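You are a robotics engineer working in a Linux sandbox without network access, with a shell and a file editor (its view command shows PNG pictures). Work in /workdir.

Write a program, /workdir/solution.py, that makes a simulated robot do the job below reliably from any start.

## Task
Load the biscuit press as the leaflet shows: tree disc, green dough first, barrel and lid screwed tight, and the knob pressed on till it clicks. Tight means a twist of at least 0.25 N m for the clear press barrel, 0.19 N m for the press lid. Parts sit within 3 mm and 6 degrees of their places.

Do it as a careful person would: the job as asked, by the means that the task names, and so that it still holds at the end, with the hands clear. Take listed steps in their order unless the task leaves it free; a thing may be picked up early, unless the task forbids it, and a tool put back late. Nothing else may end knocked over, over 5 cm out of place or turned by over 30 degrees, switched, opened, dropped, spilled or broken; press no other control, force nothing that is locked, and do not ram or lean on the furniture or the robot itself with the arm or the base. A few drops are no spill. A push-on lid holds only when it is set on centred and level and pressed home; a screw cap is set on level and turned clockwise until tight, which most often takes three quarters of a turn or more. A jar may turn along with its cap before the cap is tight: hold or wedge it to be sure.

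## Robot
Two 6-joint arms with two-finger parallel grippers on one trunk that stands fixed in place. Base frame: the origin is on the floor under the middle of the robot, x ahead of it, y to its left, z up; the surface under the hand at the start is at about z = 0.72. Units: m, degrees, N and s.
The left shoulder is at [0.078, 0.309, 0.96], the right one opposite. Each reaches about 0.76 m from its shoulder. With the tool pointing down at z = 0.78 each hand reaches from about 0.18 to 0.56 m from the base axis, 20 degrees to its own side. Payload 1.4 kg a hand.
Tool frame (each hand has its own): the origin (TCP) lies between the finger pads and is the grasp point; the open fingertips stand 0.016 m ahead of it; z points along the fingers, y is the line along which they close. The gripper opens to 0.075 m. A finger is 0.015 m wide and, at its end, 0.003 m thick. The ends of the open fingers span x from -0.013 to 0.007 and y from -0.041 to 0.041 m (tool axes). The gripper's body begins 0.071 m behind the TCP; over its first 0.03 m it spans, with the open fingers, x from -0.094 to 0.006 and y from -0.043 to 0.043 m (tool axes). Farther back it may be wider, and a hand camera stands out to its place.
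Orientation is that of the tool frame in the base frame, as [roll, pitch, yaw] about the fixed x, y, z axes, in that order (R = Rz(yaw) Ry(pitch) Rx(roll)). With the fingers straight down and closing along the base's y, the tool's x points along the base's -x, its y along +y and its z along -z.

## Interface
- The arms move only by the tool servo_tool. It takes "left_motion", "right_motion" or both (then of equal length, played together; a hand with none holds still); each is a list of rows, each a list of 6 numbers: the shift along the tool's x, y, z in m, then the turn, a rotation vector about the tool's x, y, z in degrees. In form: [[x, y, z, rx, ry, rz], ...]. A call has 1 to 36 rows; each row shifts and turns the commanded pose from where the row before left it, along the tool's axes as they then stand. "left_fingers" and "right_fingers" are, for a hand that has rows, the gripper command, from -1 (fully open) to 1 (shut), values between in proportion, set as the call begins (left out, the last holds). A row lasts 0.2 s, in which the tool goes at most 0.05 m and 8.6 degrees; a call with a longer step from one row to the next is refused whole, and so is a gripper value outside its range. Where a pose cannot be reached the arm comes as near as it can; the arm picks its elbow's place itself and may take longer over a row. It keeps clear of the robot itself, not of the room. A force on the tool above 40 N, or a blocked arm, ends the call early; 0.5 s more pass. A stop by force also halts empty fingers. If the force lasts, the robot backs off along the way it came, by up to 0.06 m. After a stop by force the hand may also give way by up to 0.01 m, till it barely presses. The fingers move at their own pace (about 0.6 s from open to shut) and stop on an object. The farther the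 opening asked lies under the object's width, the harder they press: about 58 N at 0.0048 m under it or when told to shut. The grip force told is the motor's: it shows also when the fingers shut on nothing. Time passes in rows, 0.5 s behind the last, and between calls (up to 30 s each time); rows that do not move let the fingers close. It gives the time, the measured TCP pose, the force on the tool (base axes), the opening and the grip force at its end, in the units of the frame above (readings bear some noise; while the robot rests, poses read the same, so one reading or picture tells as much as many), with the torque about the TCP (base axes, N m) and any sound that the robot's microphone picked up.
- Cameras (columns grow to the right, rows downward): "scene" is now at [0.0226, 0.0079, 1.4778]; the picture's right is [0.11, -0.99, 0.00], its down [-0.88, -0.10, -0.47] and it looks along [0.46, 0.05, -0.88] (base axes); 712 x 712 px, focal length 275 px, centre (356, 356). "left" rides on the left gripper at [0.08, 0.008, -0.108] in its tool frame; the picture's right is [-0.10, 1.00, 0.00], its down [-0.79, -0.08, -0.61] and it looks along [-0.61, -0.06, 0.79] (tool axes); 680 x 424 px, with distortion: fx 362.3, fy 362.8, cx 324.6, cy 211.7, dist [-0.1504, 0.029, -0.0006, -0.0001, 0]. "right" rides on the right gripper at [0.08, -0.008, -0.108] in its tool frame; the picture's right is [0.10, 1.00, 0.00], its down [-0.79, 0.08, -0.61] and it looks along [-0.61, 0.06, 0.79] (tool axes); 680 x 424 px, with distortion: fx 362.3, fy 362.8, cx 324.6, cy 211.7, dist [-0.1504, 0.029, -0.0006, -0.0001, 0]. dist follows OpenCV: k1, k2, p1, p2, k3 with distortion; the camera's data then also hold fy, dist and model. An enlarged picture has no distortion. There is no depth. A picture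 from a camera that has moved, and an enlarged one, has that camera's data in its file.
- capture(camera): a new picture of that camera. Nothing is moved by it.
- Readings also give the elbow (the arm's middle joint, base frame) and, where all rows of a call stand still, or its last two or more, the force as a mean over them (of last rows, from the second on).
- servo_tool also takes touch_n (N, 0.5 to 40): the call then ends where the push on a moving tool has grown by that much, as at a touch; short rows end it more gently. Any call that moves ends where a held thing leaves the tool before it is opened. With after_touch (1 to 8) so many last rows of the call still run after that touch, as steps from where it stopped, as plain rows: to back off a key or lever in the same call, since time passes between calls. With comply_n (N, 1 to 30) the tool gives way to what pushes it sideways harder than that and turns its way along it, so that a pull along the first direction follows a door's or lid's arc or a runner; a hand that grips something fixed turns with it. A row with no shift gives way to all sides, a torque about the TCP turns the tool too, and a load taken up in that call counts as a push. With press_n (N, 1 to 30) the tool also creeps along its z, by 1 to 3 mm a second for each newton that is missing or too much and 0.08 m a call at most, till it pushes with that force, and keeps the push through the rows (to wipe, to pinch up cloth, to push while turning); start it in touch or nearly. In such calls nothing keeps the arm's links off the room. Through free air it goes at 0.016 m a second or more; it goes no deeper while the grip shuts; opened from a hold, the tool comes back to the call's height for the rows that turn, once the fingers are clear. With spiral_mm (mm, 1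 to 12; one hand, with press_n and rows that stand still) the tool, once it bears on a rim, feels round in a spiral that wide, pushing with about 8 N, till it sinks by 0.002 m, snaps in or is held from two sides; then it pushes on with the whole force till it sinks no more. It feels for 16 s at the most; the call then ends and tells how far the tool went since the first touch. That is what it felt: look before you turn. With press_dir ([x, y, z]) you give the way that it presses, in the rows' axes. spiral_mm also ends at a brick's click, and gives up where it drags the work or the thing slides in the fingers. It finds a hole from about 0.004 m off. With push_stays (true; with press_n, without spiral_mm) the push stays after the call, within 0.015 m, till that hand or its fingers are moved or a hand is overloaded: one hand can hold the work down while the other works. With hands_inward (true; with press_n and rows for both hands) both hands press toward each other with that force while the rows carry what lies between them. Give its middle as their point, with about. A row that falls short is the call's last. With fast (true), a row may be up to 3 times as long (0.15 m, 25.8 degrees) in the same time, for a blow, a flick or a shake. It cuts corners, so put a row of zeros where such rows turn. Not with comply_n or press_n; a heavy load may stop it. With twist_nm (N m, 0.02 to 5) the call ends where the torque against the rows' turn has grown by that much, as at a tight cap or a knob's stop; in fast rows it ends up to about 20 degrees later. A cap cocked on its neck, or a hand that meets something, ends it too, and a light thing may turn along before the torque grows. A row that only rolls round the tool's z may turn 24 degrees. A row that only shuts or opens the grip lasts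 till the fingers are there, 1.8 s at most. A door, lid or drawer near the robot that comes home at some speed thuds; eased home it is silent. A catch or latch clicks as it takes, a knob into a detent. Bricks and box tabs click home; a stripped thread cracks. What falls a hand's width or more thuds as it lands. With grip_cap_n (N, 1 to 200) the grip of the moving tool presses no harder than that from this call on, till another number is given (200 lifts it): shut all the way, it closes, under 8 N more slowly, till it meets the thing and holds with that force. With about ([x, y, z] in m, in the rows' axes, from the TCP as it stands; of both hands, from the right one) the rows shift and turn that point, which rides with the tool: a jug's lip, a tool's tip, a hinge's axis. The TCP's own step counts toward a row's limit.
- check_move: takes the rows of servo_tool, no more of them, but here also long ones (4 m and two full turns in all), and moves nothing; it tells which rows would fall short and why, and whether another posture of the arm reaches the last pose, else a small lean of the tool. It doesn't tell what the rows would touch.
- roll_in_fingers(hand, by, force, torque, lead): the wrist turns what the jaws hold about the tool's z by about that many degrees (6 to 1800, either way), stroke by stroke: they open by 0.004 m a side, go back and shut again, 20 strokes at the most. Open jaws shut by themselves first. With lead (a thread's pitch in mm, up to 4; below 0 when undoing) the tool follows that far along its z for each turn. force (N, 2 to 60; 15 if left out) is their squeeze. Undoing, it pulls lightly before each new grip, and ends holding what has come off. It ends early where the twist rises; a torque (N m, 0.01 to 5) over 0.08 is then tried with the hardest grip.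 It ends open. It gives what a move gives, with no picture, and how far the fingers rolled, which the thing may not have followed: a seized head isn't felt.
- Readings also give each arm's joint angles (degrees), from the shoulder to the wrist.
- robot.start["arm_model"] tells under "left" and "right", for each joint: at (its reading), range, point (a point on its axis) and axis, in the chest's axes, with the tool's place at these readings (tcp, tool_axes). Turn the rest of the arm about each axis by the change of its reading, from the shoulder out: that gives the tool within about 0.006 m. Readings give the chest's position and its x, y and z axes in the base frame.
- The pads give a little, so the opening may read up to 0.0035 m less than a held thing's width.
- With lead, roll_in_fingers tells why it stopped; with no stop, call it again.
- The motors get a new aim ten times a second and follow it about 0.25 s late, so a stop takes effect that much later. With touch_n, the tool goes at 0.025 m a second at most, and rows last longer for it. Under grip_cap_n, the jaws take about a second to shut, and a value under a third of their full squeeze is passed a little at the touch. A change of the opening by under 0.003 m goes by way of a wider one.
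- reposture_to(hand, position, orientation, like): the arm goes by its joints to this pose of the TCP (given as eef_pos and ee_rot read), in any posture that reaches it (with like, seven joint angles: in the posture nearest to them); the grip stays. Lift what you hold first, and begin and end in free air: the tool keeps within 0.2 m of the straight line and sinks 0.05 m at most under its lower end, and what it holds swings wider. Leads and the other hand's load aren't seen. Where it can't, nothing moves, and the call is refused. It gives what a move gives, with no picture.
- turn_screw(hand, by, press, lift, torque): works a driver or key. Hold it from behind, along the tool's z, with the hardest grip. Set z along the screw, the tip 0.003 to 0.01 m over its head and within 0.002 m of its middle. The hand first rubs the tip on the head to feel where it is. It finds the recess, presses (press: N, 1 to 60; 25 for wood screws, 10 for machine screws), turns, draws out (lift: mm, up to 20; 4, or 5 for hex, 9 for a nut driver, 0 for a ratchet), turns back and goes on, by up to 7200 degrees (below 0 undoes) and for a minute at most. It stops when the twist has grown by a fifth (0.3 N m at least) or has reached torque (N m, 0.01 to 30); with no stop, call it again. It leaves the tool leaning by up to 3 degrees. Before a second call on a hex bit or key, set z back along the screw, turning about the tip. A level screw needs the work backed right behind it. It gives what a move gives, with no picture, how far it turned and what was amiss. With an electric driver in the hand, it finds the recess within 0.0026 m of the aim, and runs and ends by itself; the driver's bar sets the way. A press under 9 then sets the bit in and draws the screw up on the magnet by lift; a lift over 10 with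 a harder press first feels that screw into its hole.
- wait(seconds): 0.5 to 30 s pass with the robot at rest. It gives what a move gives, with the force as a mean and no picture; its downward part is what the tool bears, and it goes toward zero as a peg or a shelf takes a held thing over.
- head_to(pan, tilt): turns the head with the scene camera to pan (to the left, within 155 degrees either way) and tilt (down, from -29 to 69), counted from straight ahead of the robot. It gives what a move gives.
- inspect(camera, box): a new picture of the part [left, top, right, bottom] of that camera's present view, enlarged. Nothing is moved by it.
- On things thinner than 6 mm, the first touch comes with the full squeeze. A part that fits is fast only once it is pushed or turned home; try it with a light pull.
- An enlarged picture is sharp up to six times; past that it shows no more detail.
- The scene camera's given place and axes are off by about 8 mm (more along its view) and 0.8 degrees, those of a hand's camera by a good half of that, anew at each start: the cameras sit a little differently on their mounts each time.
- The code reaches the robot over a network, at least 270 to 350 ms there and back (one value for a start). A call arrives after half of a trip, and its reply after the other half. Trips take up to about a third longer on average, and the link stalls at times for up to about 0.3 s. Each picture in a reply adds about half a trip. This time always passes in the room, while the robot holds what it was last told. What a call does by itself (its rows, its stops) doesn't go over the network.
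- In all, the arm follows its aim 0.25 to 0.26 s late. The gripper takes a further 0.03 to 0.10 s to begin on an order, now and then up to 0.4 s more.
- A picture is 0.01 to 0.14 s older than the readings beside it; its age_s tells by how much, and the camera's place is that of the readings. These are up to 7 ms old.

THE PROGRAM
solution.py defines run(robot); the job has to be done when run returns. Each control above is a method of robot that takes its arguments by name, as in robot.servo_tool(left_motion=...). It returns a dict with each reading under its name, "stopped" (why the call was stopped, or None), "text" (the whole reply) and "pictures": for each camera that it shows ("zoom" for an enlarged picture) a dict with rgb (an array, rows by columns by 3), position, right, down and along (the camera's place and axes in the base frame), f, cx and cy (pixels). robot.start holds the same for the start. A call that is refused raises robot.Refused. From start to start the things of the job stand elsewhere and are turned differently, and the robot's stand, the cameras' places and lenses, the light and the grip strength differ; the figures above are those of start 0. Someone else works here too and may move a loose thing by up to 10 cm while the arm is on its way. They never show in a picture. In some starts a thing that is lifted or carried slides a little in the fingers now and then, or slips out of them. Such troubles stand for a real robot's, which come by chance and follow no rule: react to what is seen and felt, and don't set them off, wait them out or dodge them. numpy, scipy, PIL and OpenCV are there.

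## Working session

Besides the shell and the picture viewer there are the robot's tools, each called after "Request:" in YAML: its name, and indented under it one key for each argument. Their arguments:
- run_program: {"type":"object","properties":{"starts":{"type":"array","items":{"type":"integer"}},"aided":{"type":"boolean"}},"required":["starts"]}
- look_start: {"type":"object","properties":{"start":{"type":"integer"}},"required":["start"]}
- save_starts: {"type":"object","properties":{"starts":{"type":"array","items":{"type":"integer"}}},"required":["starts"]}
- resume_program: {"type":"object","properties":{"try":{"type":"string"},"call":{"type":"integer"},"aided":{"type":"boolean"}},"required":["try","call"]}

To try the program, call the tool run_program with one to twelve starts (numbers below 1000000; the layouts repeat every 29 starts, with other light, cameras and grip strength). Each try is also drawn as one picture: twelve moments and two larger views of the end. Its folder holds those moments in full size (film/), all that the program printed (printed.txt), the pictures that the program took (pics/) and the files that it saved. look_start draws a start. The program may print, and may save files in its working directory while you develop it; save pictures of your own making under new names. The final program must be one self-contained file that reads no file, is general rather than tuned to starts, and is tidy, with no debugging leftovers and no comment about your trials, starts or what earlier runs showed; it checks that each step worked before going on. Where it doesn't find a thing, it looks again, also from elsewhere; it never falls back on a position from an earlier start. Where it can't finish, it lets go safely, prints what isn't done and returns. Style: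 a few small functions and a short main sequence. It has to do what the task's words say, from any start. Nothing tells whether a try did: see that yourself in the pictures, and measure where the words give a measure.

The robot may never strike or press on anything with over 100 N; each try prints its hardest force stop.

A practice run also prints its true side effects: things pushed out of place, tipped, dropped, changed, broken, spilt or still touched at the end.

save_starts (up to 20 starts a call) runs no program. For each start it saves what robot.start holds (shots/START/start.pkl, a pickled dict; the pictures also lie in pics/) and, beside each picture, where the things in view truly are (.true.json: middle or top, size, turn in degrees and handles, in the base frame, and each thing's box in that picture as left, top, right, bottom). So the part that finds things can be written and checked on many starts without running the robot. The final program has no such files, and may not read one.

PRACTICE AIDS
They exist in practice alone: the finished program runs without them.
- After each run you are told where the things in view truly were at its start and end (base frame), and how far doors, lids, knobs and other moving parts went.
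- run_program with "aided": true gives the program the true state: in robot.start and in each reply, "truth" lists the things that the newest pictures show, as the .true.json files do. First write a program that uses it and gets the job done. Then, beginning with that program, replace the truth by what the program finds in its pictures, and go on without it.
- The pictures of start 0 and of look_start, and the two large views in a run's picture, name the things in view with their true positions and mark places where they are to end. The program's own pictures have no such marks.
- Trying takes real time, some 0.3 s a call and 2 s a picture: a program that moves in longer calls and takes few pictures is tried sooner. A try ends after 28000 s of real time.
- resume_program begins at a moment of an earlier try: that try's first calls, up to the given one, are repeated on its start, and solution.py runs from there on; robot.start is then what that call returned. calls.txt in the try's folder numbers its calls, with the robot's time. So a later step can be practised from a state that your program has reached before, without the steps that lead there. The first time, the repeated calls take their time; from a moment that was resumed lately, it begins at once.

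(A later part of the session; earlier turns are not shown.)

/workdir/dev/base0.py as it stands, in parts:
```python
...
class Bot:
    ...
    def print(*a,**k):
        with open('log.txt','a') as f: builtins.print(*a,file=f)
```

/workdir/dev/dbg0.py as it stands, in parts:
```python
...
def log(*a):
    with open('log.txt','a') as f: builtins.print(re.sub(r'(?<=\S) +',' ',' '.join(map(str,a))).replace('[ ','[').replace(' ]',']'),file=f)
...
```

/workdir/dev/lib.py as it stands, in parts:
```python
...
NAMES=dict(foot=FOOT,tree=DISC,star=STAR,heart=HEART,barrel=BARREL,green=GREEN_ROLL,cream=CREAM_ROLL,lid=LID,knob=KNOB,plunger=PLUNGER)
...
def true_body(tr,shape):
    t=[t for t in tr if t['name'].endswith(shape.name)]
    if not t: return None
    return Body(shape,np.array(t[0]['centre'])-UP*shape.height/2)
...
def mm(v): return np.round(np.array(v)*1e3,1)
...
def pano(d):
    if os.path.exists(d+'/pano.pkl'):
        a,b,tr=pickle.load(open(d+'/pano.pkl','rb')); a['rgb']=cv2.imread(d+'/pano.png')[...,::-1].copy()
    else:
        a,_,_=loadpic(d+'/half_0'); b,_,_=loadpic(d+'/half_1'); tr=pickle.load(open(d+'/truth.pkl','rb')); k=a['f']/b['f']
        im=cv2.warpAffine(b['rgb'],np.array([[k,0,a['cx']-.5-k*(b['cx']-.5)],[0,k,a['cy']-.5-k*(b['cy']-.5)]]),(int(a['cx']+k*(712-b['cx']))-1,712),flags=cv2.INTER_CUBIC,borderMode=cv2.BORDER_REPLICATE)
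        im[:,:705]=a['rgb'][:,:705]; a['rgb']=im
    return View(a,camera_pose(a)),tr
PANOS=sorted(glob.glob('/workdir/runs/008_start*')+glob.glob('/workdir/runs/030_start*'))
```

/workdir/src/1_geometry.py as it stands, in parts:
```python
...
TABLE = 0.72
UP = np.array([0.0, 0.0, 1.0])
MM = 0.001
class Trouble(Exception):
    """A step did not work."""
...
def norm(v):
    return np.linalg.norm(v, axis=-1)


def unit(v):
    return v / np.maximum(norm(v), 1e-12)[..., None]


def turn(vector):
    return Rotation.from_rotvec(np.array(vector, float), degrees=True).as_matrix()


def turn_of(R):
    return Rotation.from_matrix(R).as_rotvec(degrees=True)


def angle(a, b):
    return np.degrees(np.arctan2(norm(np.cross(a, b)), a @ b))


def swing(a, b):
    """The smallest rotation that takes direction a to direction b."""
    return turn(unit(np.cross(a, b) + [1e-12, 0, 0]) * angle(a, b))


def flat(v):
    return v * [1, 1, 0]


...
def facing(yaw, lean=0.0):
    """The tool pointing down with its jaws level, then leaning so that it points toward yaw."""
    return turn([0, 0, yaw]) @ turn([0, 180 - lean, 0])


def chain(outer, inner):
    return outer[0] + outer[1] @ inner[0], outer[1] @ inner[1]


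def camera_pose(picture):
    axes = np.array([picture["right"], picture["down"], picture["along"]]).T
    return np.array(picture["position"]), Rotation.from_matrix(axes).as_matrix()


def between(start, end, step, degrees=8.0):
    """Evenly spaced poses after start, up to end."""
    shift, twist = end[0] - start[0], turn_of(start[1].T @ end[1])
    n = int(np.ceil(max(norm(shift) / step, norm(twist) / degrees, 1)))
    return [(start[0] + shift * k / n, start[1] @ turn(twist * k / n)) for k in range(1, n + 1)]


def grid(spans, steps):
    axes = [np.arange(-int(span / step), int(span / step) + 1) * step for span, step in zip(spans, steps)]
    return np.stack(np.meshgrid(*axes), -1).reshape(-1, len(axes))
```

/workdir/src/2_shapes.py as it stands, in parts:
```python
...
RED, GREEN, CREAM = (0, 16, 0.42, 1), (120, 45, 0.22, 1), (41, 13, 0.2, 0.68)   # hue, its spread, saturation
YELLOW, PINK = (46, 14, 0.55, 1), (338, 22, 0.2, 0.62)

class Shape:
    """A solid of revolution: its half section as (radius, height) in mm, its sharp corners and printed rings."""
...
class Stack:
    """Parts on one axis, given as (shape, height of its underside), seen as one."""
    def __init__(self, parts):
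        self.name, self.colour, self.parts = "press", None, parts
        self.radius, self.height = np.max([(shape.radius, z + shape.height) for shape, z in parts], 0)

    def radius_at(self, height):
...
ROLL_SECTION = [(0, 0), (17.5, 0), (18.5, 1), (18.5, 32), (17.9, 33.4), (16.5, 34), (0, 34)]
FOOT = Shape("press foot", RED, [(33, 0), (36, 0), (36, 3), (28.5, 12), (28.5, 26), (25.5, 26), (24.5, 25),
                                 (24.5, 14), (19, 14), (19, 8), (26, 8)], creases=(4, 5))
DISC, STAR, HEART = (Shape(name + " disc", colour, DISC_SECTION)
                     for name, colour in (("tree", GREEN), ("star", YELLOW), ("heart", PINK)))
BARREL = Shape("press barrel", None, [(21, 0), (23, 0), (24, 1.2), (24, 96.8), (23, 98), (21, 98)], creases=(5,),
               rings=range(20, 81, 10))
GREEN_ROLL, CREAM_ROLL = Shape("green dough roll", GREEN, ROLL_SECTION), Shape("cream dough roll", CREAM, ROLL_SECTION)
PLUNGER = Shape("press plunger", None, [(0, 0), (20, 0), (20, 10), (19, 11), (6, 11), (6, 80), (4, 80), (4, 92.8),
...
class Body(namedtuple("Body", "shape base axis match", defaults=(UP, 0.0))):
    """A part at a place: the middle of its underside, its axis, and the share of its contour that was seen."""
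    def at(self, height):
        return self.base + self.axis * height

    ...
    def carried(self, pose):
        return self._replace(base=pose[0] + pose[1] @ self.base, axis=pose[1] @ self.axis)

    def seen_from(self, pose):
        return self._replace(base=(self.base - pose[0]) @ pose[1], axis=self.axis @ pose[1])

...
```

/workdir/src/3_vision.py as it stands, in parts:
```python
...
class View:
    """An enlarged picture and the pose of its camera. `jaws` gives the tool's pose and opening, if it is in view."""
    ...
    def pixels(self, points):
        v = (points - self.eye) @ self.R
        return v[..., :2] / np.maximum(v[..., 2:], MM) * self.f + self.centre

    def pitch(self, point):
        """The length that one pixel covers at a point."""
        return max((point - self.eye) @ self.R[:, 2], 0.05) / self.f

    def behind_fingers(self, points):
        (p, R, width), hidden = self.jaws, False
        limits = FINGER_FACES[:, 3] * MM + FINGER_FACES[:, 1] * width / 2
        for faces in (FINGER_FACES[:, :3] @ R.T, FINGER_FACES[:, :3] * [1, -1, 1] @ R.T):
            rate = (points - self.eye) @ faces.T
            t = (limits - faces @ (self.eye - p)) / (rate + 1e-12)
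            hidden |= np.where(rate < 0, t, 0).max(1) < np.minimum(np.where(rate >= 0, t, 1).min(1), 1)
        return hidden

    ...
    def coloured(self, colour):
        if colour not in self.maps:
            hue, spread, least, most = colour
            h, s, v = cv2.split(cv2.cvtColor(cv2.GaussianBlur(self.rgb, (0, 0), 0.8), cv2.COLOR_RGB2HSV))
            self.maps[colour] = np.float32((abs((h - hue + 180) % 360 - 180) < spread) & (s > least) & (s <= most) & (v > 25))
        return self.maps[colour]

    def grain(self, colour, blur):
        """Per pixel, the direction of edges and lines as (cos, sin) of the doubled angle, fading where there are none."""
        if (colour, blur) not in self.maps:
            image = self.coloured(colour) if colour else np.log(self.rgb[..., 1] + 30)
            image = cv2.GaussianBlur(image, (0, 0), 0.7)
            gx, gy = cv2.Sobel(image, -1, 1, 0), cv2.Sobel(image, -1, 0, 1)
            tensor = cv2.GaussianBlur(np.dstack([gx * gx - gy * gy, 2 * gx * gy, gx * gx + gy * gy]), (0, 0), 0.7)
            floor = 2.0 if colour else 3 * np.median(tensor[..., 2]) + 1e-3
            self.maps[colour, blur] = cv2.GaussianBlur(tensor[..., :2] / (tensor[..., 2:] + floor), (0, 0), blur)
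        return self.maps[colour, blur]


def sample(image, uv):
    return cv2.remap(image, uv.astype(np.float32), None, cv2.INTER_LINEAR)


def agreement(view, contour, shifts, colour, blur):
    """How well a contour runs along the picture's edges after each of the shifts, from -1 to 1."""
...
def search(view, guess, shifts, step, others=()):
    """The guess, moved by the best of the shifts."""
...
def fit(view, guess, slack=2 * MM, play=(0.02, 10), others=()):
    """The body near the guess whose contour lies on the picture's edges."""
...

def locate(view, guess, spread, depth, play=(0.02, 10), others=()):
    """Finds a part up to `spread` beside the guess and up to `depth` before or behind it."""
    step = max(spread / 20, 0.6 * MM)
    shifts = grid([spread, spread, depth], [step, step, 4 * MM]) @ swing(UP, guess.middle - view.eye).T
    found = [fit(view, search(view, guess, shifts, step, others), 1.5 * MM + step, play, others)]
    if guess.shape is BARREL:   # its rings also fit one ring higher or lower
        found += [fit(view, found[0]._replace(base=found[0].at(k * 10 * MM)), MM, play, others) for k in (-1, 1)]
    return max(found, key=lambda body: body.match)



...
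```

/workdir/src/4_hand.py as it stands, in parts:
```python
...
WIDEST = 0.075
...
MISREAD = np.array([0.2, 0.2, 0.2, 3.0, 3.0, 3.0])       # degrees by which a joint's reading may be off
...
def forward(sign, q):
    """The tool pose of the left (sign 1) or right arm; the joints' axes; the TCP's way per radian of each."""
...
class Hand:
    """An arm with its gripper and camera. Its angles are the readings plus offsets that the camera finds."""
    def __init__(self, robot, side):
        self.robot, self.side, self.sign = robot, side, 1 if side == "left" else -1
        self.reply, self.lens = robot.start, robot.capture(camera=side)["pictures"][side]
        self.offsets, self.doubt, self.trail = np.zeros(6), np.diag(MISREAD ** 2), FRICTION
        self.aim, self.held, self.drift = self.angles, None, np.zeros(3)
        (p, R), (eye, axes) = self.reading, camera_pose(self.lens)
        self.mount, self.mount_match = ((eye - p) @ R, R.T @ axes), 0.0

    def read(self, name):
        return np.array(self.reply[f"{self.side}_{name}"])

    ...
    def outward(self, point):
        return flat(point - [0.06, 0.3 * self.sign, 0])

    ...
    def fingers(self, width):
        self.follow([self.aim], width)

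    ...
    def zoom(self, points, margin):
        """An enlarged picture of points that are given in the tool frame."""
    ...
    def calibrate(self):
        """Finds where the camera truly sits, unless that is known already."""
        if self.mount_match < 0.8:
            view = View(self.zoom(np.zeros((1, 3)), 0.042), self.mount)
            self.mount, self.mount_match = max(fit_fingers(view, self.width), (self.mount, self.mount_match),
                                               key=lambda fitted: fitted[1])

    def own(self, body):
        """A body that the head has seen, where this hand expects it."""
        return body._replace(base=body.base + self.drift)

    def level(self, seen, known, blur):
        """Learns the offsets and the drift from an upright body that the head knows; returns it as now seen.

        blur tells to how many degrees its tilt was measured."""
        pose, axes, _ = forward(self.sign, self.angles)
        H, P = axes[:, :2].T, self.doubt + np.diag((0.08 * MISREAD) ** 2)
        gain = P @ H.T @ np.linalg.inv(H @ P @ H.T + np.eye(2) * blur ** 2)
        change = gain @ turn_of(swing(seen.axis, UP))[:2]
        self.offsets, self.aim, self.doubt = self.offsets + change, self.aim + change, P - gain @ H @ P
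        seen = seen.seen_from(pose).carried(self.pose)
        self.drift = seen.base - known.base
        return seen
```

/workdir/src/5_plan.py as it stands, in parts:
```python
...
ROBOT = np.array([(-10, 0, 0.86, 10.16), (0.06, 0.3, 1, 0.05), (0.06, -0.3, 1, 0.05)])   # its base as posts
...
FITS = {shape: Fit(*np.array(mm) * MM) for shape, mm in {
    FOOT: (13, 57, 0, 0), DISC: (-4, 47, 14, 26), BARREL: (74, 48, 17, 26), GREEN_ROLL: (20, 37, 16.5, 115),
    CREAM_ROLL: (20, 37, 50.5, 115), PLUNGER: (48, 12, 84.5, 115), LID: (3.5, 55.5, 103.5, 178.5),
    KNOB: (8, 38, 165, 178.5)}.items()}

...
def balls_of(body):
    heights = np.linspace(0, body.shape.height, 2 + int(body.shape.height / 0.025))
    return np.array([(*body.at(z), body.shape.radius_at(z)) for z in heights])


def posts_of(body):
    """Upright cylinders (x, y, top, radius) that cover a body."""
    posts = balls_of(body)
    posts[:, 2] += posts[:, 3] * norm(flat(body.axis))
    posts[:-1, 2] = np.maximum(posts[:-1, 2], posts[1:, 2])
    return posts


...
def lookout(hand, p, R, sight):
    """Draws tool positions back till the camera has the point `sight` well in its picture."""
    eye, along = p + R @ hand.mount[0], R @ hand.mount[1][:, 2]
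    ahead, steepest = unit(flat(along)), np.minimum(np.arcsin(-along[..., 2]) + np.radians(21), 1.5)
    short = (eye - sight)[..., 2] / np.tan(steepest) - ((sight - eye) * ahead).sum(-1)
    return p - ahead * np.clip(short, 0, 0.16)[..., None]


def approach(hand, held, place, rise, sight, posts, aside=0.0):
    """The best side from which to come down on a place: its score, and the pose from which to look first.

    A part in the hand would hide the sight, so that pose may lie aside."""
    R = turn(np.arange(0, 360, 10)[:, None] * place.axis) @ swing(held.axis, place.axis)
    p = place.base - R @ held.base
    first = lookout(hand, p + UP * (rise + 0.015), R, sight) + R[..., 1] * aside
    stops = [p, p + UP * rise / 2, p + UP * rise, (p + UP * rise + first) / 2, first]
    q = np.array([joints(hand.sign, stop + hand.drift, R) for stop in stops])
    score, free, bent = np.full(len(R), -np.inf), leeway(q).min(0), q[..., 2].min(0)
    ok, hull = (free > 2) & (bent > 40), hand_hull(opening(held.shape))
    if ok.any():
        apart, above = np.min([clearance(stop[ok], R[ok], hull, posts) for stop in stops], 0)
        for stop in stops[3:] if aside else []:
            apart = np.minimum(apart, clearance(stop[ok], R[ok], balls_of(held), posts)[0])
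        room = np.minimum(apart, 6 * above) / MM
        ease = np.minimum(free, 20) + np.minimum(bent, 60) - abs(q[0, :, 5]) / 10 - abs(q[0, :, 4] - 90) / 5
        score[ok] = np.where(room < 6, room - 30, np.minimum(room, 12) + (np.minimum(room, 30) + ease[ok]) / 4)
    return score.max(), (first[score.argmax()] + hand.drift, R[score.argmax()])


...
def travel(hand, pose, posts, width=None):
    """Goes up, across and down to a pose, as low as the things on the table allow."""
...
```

View /workdir/tmp/m.png

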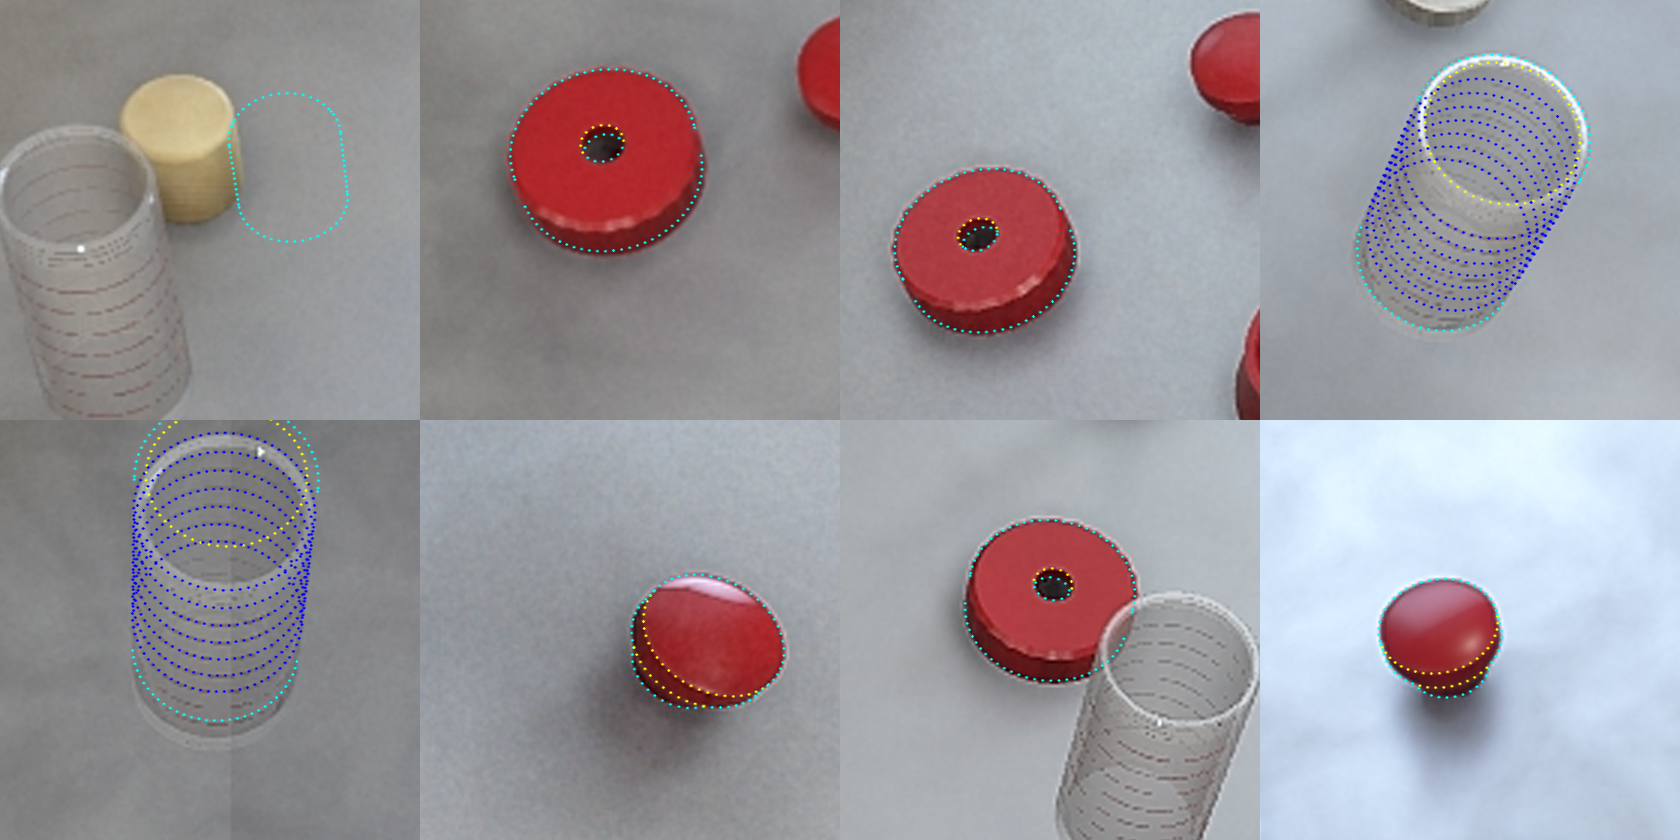

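```bash
cd /workdir; python3 - <<'E'
p='src/2_shapes.py'; s=open(p).read()
s=s.replace('''        self.name, self.colour, self.parts = "press", None, parts
''','''        self.name, self.colour, self.parts = "press", None, parts
        self.rings = np.concatenate([shape.rings + z for shape, z in parts])
''')
open(p,'w').write(s)
p='src/3_vision.py'; s=open(p).read()
s=s[:s.index('def locate(')]
s=s.replace('''        return self.maps[colour, blur]
''','''        return self.maps[colour, blur]

    def busy(self, colour):
        """Per pixel, whether that colour or, with none, a good many edges are close by."""
        if colour:
            return cv2.dilate(self.coloured(colour), np.ones((41, 41)))
        return np.float32(cv2.blur(norm(self.grain(None, 1.0)), (41, 41)) > 0.15)
''')
s+='''def refine(view, guess, slack, play, others=()):
    """Like fit, but not misled by printed rings, which also fit one ring higher or lower."""
    found = [fit(view, guess, slack, play, others)]
    if len(guess.shape.rings):
        found += [fit(view, found[0]._replace(base=found[0].at(k * 10 * MM)), MM, play, others) for k in (-1, 1)]
    return best(found)


def best(bodies):
    return max(bodies, key=lambda body: body.match)


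def locate(view, guess, spread, depth, others=()):
    """Finds a part up to `spread` beside the guess and up to `depth` before or behind it."""
    step = max(spread / 20, 0.6 * MM)
    shifts = grid([spread, spread, depth], [step, step, 4 * MM]) @ swing(UP, guess.middle - view.eye).T
    return refine(view, search(view, guess, shifts, step, others), 1.5 * MM + step, (0.02, 10), others)


def seek(view, guess, spread=0.045, others=()):
    """Finds a part that may be some centimetres and degrees off the guess."""
    found = guess._replace(match=0.0)
    for tilt in sorted(grid([7, 7, 0], [7, 7, 1]), key=norm):
        if found.match < 0.6:
            found = best([found, locate(view, guess._replace(axis=turn(tilt) @ guess.axis), spread, spread / 2.5, others)])
    return found


def scan(view, models, cells):
    """Shifts the models all over the cells, each 8 cm square; returns the places that fit, the likeliest first."""
    shape, shifts = models[0].shape, grid([0.04, 0.04, 0], [2 * MM, 2 * MM, 1])
    busy, rough = view.busy(shape.colour), []
    for guess in [model._replace(base=model.base + cell) for model in models for cell in cells]:
        some = shifts[sample(busy, view.pixels(guess.middle + shifts)[None])[0] > 0.5]
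        rough += [search(view, guess, some, 1.5 * MM)] if len(some) else []
    rough = sorted(rough, key=lambda body: -body.match)[:4 if shape.colour else 12]
    play = 0.015, 25 if shape in ROLLS or len(models) > 1 else 3
    pairs = [(body.match, refine(view, body, 2 * MM, play)) for body in rough if body.match > 0.2]
    return [body for score, body in sorted(pairs, key=lambda pair: -pair[0] - 2 * pair[1].match)]


'''
open(p,'w').write(s)
p='src/2_shapes.py'; s=open(p).read()
s=s.replace('GREEN_ROLL, CREAM_ROLL = Shape("green dough roll", GREEN, ROLL_SECTION), Shape("cream dough roll", CREAM, ROLL_SECTION)','ROLLS = GREEN_ROLL, CREAM_ROLL = [Shape(name + " dough roll", colour, ROLL_SECTION)\n                                  for name, colour in (("green", GREEN), ("cream", CREAM))]')
open(p,'w').write(s)
E
cat > dev/t9.py <<'E'
exec(open('/workdir/dev/lib.py').read())
CELLS=grid([.33,.65,0],[.08,.08,1])+[.5,0,TABLE]
if __name__=='__main__':
  for d in PANOS[int(sys.argv[1])::int(sys.argv[2])]:
    v,tr=pano(d); o=d.split('start')[1]; t0=time.time(); E=[]
    if 'pano' in str(os.listdir(d)): v.rgb[:,712:]*=np.median(v.rgb[:,708:712].mean(1)/v.rgb[:,712:716].mean(1),0)
    for n,s in NAMES.items():
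        t=true_body(tr,s)
        f=scan(v,[Body(s,UP*(.02 if s.height<.004 else 0))],CELLS)
        if t is None: t=f[0]
        E.append(f[0].middle-t.middle)
        bad=[b for b in f if norm(flat(b.base-t.base))>.06]
        o+=f" |{n[:3]} {'!!' if norm(E[-1])>.04 else ''}{f[0].match*100:.0f}/{max([b.match for b in bad]+[0])*100:.0f}"+(f' t{angle(f[0].axis,UP):.0f}' if s in ROLLS else '')
    print(o,round(time.time()-t0),mm(np.mean(E,0)).round(),mm(np.std(E,0)).round())
E
(python3 dev/t9.py 0 2 > tmp/a.txt & python3 dev/t9.py 1 2 > tmp/b.txt; wait); cat tmp/a.txt tmp/b.txt
```

```text
0 |foo 76/31 |tre 87/58 |sta 100/0 |hea 98/0 |bar 64/27 |gre 89/47 t21 |cre 91/43 t1 |lid 98/0 |kno 91/54 |plu 93/49 7 [ 1.  4. -8.] [4. 2. 3.]
12 |foo 85/32 |tre 90/0 |sta 100/0 |hea 98/0 |bar 70/25 |gre 100/0 t6 |cre 100/0 t2 |lid 97/61 |kno 94/46 |plu 80/44 6 [10. 10. -8.] [2. 2. 5.]
14 |foo 86/0 |tre 98/0 |sta 100/0 |hea 100/0 |bar 74/39 |gre 92/36 t2 |cre 92/0 t5 |lid 96/48 |kno 88/28 |plu 88/61 5 [-8. 12. -2.] [4. 3. 6.]
16 |foo 81/47 |tre 98/0 |sta 100/0 |hea 97/0 |bar 63/28 |gre 88/0 t5 |cre 98/0 t3 |lid 96/41 |kno 92/43 |plu 93/52 7 [ 6. 18. -7.] [4. 3. 5.]
4 |foo 84/0 |tre 96/0 |sta 100/0 |hea 100/39 |bar 52/30 |gre 95/0 t4 |cre 93/0 t6 |lid 98/42 |kno 93/51 |plu 93/54 6 [ 9. -2.  3.] [8. 2. 6.]
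7 |foo 84/40 |tre 92/0 |sta 100/0 |hea 100/0 |bar 79/39 |gre 89/60 t5 |cre 82/0 t2 |lid 98/49 |kno 79/71 |plu 87/63 5 [ -2. -14.   1.] [3. 5. 5.]
31 |foo 83/0 |tre 85/44 |sta 100/0 |hea 100/59 |bar 73/37 |gre 100/0 t2 |cre 96/0 t5 |lid 97/62 |kno 84/0 |plu 91/65 6 [-3. -8. -5.] [4. 3. 5.]
34 |foo 85/35 |tre 100/40 |sta 100/0 |hea 100/38 |bar 56/27 |gre 88/50 t0 |cre 100/0 t1 |lid 99/55 |kno 89/52 |plu 95/44 7 [ 5.  4. -1.] [4. 3. 6.]
39 |foo 89/44 |tre 89/0 |sta 100/0 |hea 100/0 |bar 70/31 |gre 98/47 t6 |cre 94/0 t5 |lid 94/55 |kno 91/51 |plu 90/56 6 [  5. -13. -10.] [2. 3. 5.]
44 |foo 85/35 |tre 92/0 |sta 100/0 |hea 100/0 |bar 68/28 |gre 100/47 t0 |cre 100/0 t1 |lid 97/49 |kno 86/50 |plu 91/58 9 [-17.  13.   8.] [7. 4. 6.]
47 |foo 80/35 |tre 93/0 |sta 100/0 |hea 100/0 |bar 68/24 |gre 94/44 t6 |cre 93/0 t5 |lid 95/49 |kno 86/45 |plu 90/66 7 [  4.   2. -11.] [3. 3. 6.]
1 |foo 81/35 |tre 100/0 |sta 100/0 |hea 92/0 |bar 71/27 |gre 90/0 t4 |cre 84/0 t3 |lid 98/46 |kno 95/50 |plu 87/54 7 [  2.   8. -10.] [4. 3. 6.]
13 |foo 80/40 |tre 95/0 |sta 100/0 |hea 100/0 |bar 76/34 |gre 83/40 t7 |cre 94/0 t8 |lid 94/48 |kno 89/50 |plu 88/60 6 [  5.  -5. -12.] [2. 2. 5.]
15 |foo 85/35 |tre 91/0 |sta 100/0 |hea 100/42 |bar 63/25 |gre 100/44 t4 |cre 96/54 t2 |lid 96/48 |kno 85/31 |plu 92/48 7 [ 2. 11. -7.] [3. 4. 6.]
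17 |foo 84/48 |tre 87/0 |sta 100/0 |hea 100/35 |bar 73/31 |gre 99/48 t4 |cre 94/0 t3 |lid 98/45 |kno 88/54 |plu 84/52 7 [-13.   6.  -1.] [5. 2. 6.]
6 |foo 84/34 |tre 87/0 |sta 100/0 |hea 100/35 |bar 62/27 |gre 92/46 t5 |cre 100/0 t3 |lid 90/49 |kno 82/36 |plu 86/58 6 [8. 0. 1.] [4. 1. 6.]
9 |foo 82/0 |tre 100/0 |sta 100/0 |hea 98/0 |bar 67/26 |gre 82/0 t5 |cre 70/0 t1 |lid 98/51 |kno 88/0 |plu 91/62 5 [13.  8. 11.] [6. 3. 6.]
32 |foo 79/44 |tre 100/0 |sta 100/0 |hea 100/43 |bar 69/26 |gre 100/36 t4 |cre 93/0 t5 |lid 97/38 |kno 88/0 |plu 87/48 7 [  9.   3. -10.] [3. 3. 6.]
37 |foo 87/48 |tre 83/54 |sta 100/0 |hea 100/0 |bar 70/25 |gre 92/38 t1 |cre 94/0 t1 |lid 97/51 |kno 88/41 |plu 93/52 6 [-0. -3.  2.] [2. 3. 6.]
40 |foo 79/38 |tre 88/0 |sta 100/0 |hea 100/0 |bar 74/29 |gre 97/45 t4 |cre 91/0 t1 |lid 94/44 |kno 94/32 |plu 91/63 6 [8. 2. 4.] [5. 2. 6.]
45 |foo 82/52 |tre 100/0 |sta 100/0 |hea 100/0 |bar 66/29 |gre 95/0 t4 |cre 100/0 t1 |lid 96/47 |kno 88/41 |plu 96/50 7 [-4.  1. -1.] [4. 4. 5.]
```

```bash
cd /workdir; cp -r src tmp/src_v1; python3 - <<'E'
p='src/3_vision.py'; s=open(p).read()
s=s.replace('''def seek(view, guess, spread=0.045, others=()):
    """Finds a part that may be some centimetres and degrees off the guess."""
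    found = guess._replace(match=0.0)
''','''def seek(view, guess, spread, others=()):
    """Finds a part close to the guess or else up to `spread` and some degrees off it."""
    found = locate(view, guess, 0.008, 0.004, others)
''')
s=s.replace('''    def behind_fingers(''','''    def toward(self, point, height):
        """The point at that height which is seen in the same direction."""
        return self.eye + (point - self.eye) * (height - self.eye[2]) / (point[2] - self.eye[2])

    def behind_fingers(''')
s=s.replace('''(41, 41)) > 0.15)
''','''(41, 41)) > 0.15)

    def bare(self):
        """Per pixel, whether it is as light, grey and even as the table top."""
        rgb = cv2.GaussianBlur(self.rgb, (0, 0), 1.2) + 10
        even = norm(cv2.morphologyEx(np.log(rgb), cv2.MORPH_GRADIENT, np.ones((4, 4)))) < 0.2
        return np.float32(even & (rgb.min(2) > 0.72 * rgb.max(2)) & (rgb.mean(2) > 0.58 * np.median(rgb)))
''')
open(p,'w').write(s)

p='src/4_hand.py'; s=open(p).read()
s=s.replace('self.aim, self.held, self.drift = self.angles, None, np.zeros(3)','self.aim, self.held, self.drift, self.unsure = self.angles, None, np.zeros(3), 0.03')
s=s[:s.index('    def level(')]+'''    def level(self, seen, blur):
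        """Learns the offsets from an upright body whose tilt was measured to `blur` degrees; returns it as now seen."""
        pose, axes, _ = forward(self.sign, self.angles)
        H, P = axes[:, :2].T, self.doubt + np.diag((0.08 * MISREAD) ** 2)
        gain = P @ H.T @ np.linalg.inv(H @ P @ H.T + np.eye(2) * blur ** 2)
        change = gain @ turn_of(swing(seen.axis, UP))[:2]
        self.offsets, self.aim, self.doubt = self.offsets + change, self.aim + change, P - gain @ H @ P
        return seen.seen_from(pose).carried(self.pose)

    def compare(self, seen, known):
        """Learns the drift from a body that hand and head have both seen, unless it has been moved in between."""
        change, limit = seen.base - self.own(known).base, 0.022 + self.unsure
        if norm(change) > limit:
            self.drift = self.drift + unit(change) * 0.008
            raise Trouble(f"the {seen.shape.name} is not where it was")
        self.drift, self.unsure = self.drift + change, 0.0

    def grips(self, shape):
        return abs(self.width + 2 * MM - FITS[shape].width) < 4 * MM


'''
open(p,'w').write(s)

p='src/5_plan.py'; s=open(p).read()
s=s.replace('LID: (3.5, 55.5, 103.5, 178.5)','LID: (3.5, 55.5, 106, 178.5)').replace('KNOB: (8, 38, 165, 178.5)','KNOB: (8, 38, 166, 178.5)')
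s=s.replace('first = lookout(hand, p + UP * (rise + 0.015), R, sight)','first = lookout(hand, p + UP * (rise + 0.015 + (0 if aside else 2.5 * hand.unsure)), R, sight)')
open(p,'w').write(s)
E
cat > src/6_bench.py <<'E'
# ---------------------------------------------------------------- the table

CELLS = grid([0.33, 0.65, 0], [0.08, 0.08, 1]) + [0.5, 0, TABLE]
PLAN = (np.mgrid[10:100, -70:71, :1] * 0.01).reshape(3, 90, 141).transpose(1, 2, 0) + UP * TABLE   # a point per cm


def panorama(robot, pan):
    """An enlarged view of the table from the head."""
    lens = robot.head_to(pan=pan, tilt=60)["pictures"]["scene"]
    side, middle, top = int(0.8 * lens["f"]), int(lens["cx"]), int(lens["cy"] - 0.42 * lens["f"])
    left, right = (robot.inspect(camera="scene", box=[x, top, x + side, top + side])["pictures"]["zoom"]
                   for x in (middle - side, middle))
    exposure = np.median((left["rgb"][:, -4:].mean(1) + 1) / (right["rgb"][:, :4].mean(1) + 1), 0)
    return View({**left, "rgb": np.hstack([left["rgb"], right["rgb"] * exposure])}, camera_pose(left))


def spot(view, shape, cells, taken):
    """The part standing somewhere in the cells, clear of the bodies that are taken; else None."""
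    model = Body(shape, UP * (0.02 if shape in (DISC, STAR, HEART) else 0))
    for body in scan(view, [model], cells):
        axis = body.axis if angle(body.axis, UP) > 12 else UP
        middle = view.toward(body.middle, TABLE + model.middle[2])
        apart = all(norm(flat(middle - other.middle)) > 0.03 for other in taken)
        if apart and body.match > (0.45 if len(shape.rings) else 0.67):
            return Body(shape, middle - axis * shape.height / 2, axis, body.match)


class Bench:
    """The robot, where the loose parts are, and which parts are in the press."""

    def __init__(self, robot):
        self.robot, self.hands = robot, [Hand(robot, side) for side in ("left", "right")]
        self.parts, self.loaded, self.fixed, self.room = {}, [FOOT], ROBOT, None

    @property
    def stack(self):
        return Stack([(shape, FITS[shape].seat) for shape in self.loaded])

    @property
    def press(self):
        return self.parts[FOOT]._replace(shape=self.stack)

    @property
    def holder(self):
        return next((hand for hand in self.hands if hand.held), None)

    def by_reach(self, shape):
        return sorted(self.hands, key=lambda hand: norm(hand.outward(self.parts[shape].base)))

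    def posts(self, *without):
        bodies = [self.press if shape is FOOT else body for shape, body in self.parts.items() if shape not in without]
        return np.concatenate([self.fixed] + [posts_of(body) for body in bodies])

    def park(self, hand):
        pose = np.array([0.3, 0.5 * hand.sign, 0.98]), facing(40 * hand.sign)
        if hand.held and not hand.grips(hand.held.shape):
            hand.held = None
        if not hand.held and hand.read("grasp_force") > 5:
            hand.fingers(hand.width + 0.015)
        if norm(hand.pose[0] - pose[0]) > 0.04:
            travel(hand, pose, self.posts(), None if hand.held else WIDEST)
        if hand.width > WIDEST - 2 * MM:
            hand.calibrate()

    def views(self):
        """Views of the table: from the head, then from each hand."""
        for pan in (0, 30, -30):
            yield panorama(self.robot, pan)
        for hand in self.hands:
            for x, y, yaw in ((0.3, 0.2, -10), (0.45, 0.35, -70)):
                travel(hand, (np.array([x, y * hand.sign, 1.0]), facing(yaw * hand.sign)), self.posts())
                eye, R = chain(hand.pose, hand.mount)
                view = View(hand.zoom(np.zeros((1, 3)), 0.2), (eye - hand.drift, R))
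                self.park(hand)
                yield view

    def note(self, view, shape):
        """Finds a part in the view, first where it was; tells whether it did."""
        model = self.stack if shape is FOOT and BARREL in self.loaded else shape
        taken = [body for body in self.parts.values() if body.match]
        near = [flat(self.parts[shape].base) + UP * TABLE] if shape in self.parts else []
        body = spot(view, model, near, taken) or spot(view, model, CELLS, taken)
        if body:
            self.parts[shape] = body._replace(shape=shape)
        return body is not None

    def chart(self, view):
        """Maps the bare table. Red that is no part is the leaflet, which the hands must keep clear of."""
        uv = view.pixels(PLAN)
        bare = sample(cv2.erode(view.bare(), np.ones((9, 9))), uv) > 0.5
        self.room = cv2.distanceTransform(np.uint8(bare), cv2.DIST_L2, 5) * 0.01
        red = sample(cv2.blur(view.coloured(RED), (7, 7)), uv) > 0.5
        for body in [self.press, *self.parts.values()]:
            for *point, radius in balls_of(body):
                red &= norm(uv - view.pixels(point)) * view.pitch(point) > 1.3 * radius + 0.01
        self.fixed = np.concatenate([ROBOT, np.c_[PLAN[red] + UP * 0.27, np.full(red.sum(), 0.02)]])

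    def survey(self, needed):
        """Takes the hands out of the way and finds the loose things; the foot and the needed part must be there."""
        for hand in self.hands:
            self.park(hand)
        self.parts = {shape: body._replace(match=0.0) for shape, body in self.parts.items()}
        gone = self.loaded[1:] + [hand.held.shape for hand in self.hands if hand.held]
        missing, first = [shape for shape in (*FITS, STAR, HEART) if shape not in gone], None
        for view in self.views():
            missing, first = [shape for shape in missing if not self.note(view, shape)], first or view
            if FOOT not in missing and needed not in missing:
                return self.chart(first)
        raise Trouble(f"the {missing[0].name} is not found")


E
cat > tmp/a.py <<'E'
exec(open('/workdir/dev/lib.py').read())
ims=[]
for d in [PANOS[i] for i in map(int,sys.argv[1:])]:
    v,tr=pano(d)
    if 'pano' in str(os.listdir(d)): v.rgb[:,712:]*=np.median(v.rgb[:,708:712].mean(1)/v.rgb[:,712:716].mean(1),0)
    b=Bench.__new__(Bench); b.hands=[]; b.parts,b.loaded={},[FOOT]; b.views=lambda:[v]; b.survey(DISC)
    im=sample(v.rgb,v.pixels((np.mgrid[40:400,-280:284,:1]*.0025).reshape(3,360,564).transpose(1,2,0)+UP*TABLE-[.004,.004,0]))
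    r=cv2.resize(b.room,None,fx=4,fy=4,interpolation=0); im[r==0]*=(1,.6,1); im[r>.05]*=(.8,1,.8)
    im=np.clip(im,0,255).astype(np.uint8)[...,::-1].copy()
    for x,y,_,rr in b.fixed[3:]: cv2.circle(im,(int((y+.7)*400),int((x-.1)*400)),int(rr*400),(255,0,0),1)
    ims.append(im[::-1,::-1]); print(len(b.parts),len(b.fixed))
cv2.imwrite('/workdir/tmp/m.png',np.vstack([np.hstack(ims[i:i+3]) for i in range(0,len(ims),3)]))
E
python3 tmp/a.py 8 12 13 16 19 20 0 10 15
```

```text
10 143
10 106
10 145
10 212
10 140
10 131
10 126
10 133
10 124
```

View /workdir/tmp/m.png

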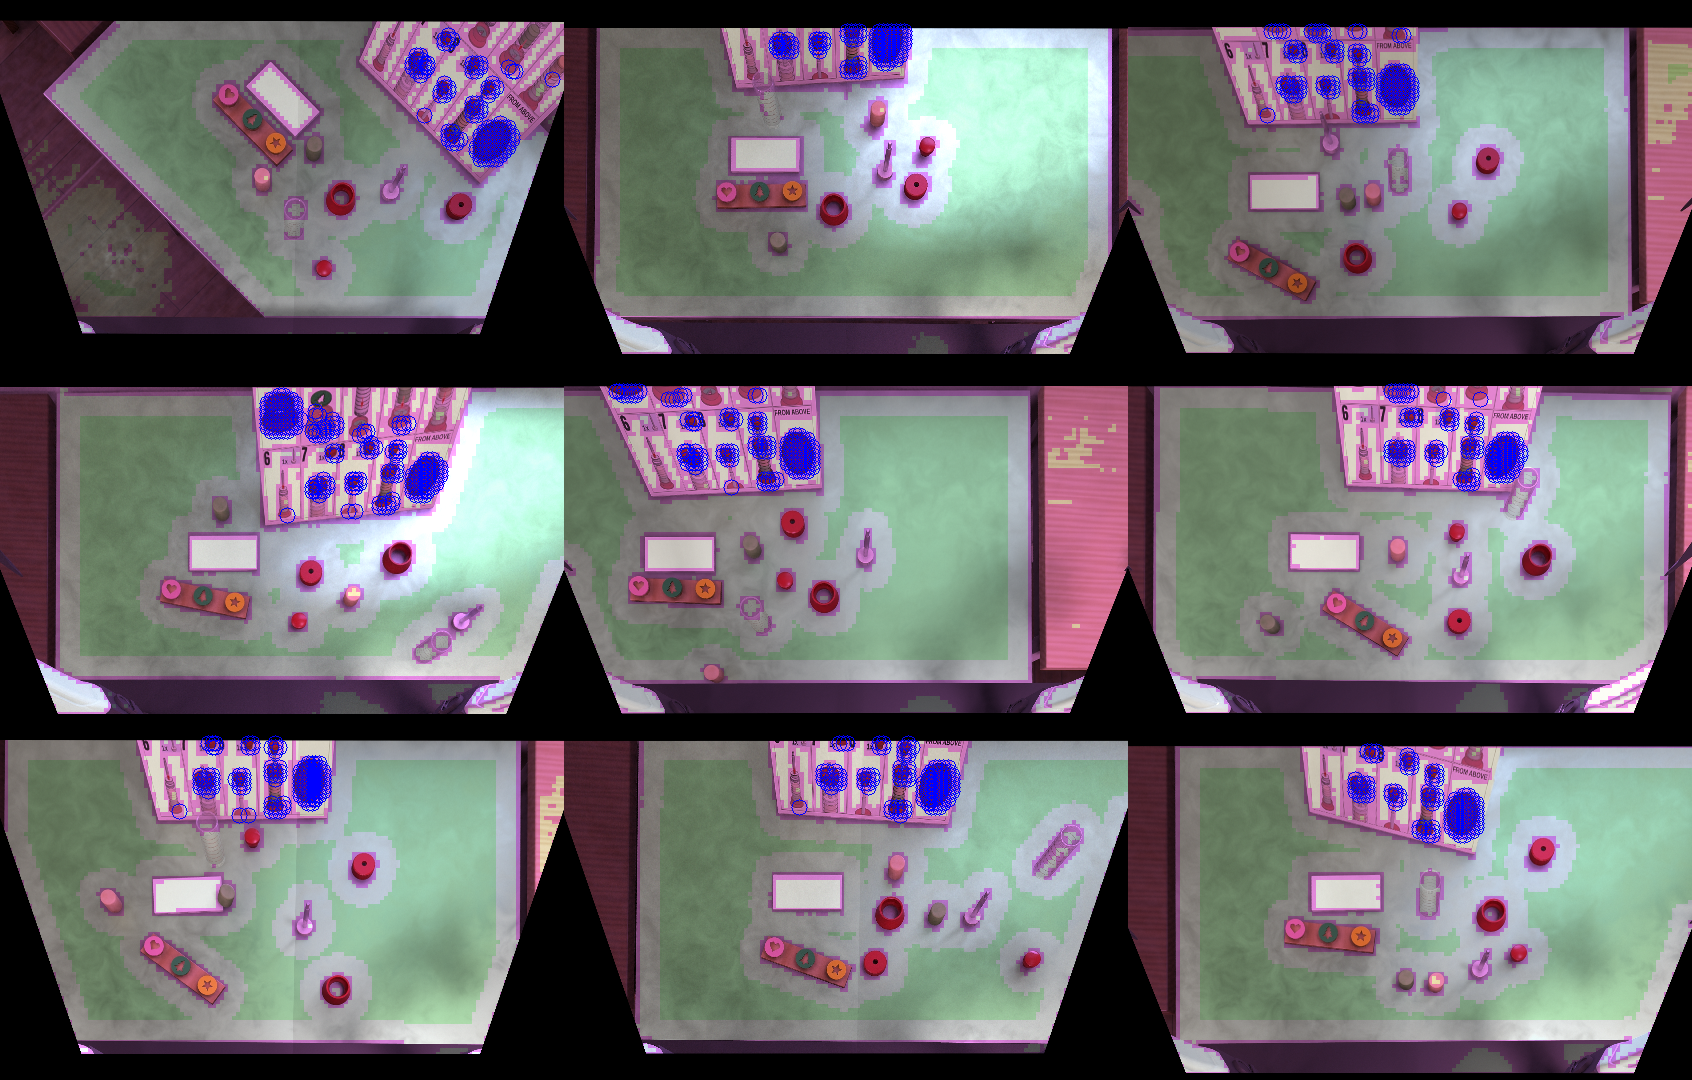

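```bash
cd /workdir; python3 - <<'E'
p='src/2_shapes.py'; s=open(p).read()
s=s.replace('YELLOW, PINK = (46, 14, 0.55, 1), (338, 22, 0.2, 0.62)','YELLOW, PINK, REDDISH = (46, 14, 0.55, 1), (338, 22, 0.2, 0.62), (2, 11, 0.28, 1)')
open(p,'w').write(s)
p='src/6_bench.py'; s=open(p).read()
s=s.replace('cv2.blur(view.coloured(RED), (7, 7)), uv) > 0.5','cv2.blur(view.coloured(REDDISH) * (view.rgb[..., 0] > 0.8 * np.median(view.rgb)), (9, 9)), uv) > 0.3')
open(p,'w').write(s)
E
python3 tmp/a.py 8 12 13 16 19 20 0 5 18
```

```text
10 193
10 89
10 131
10 294
10 185
10 188
10 93
10 113
10 214
```

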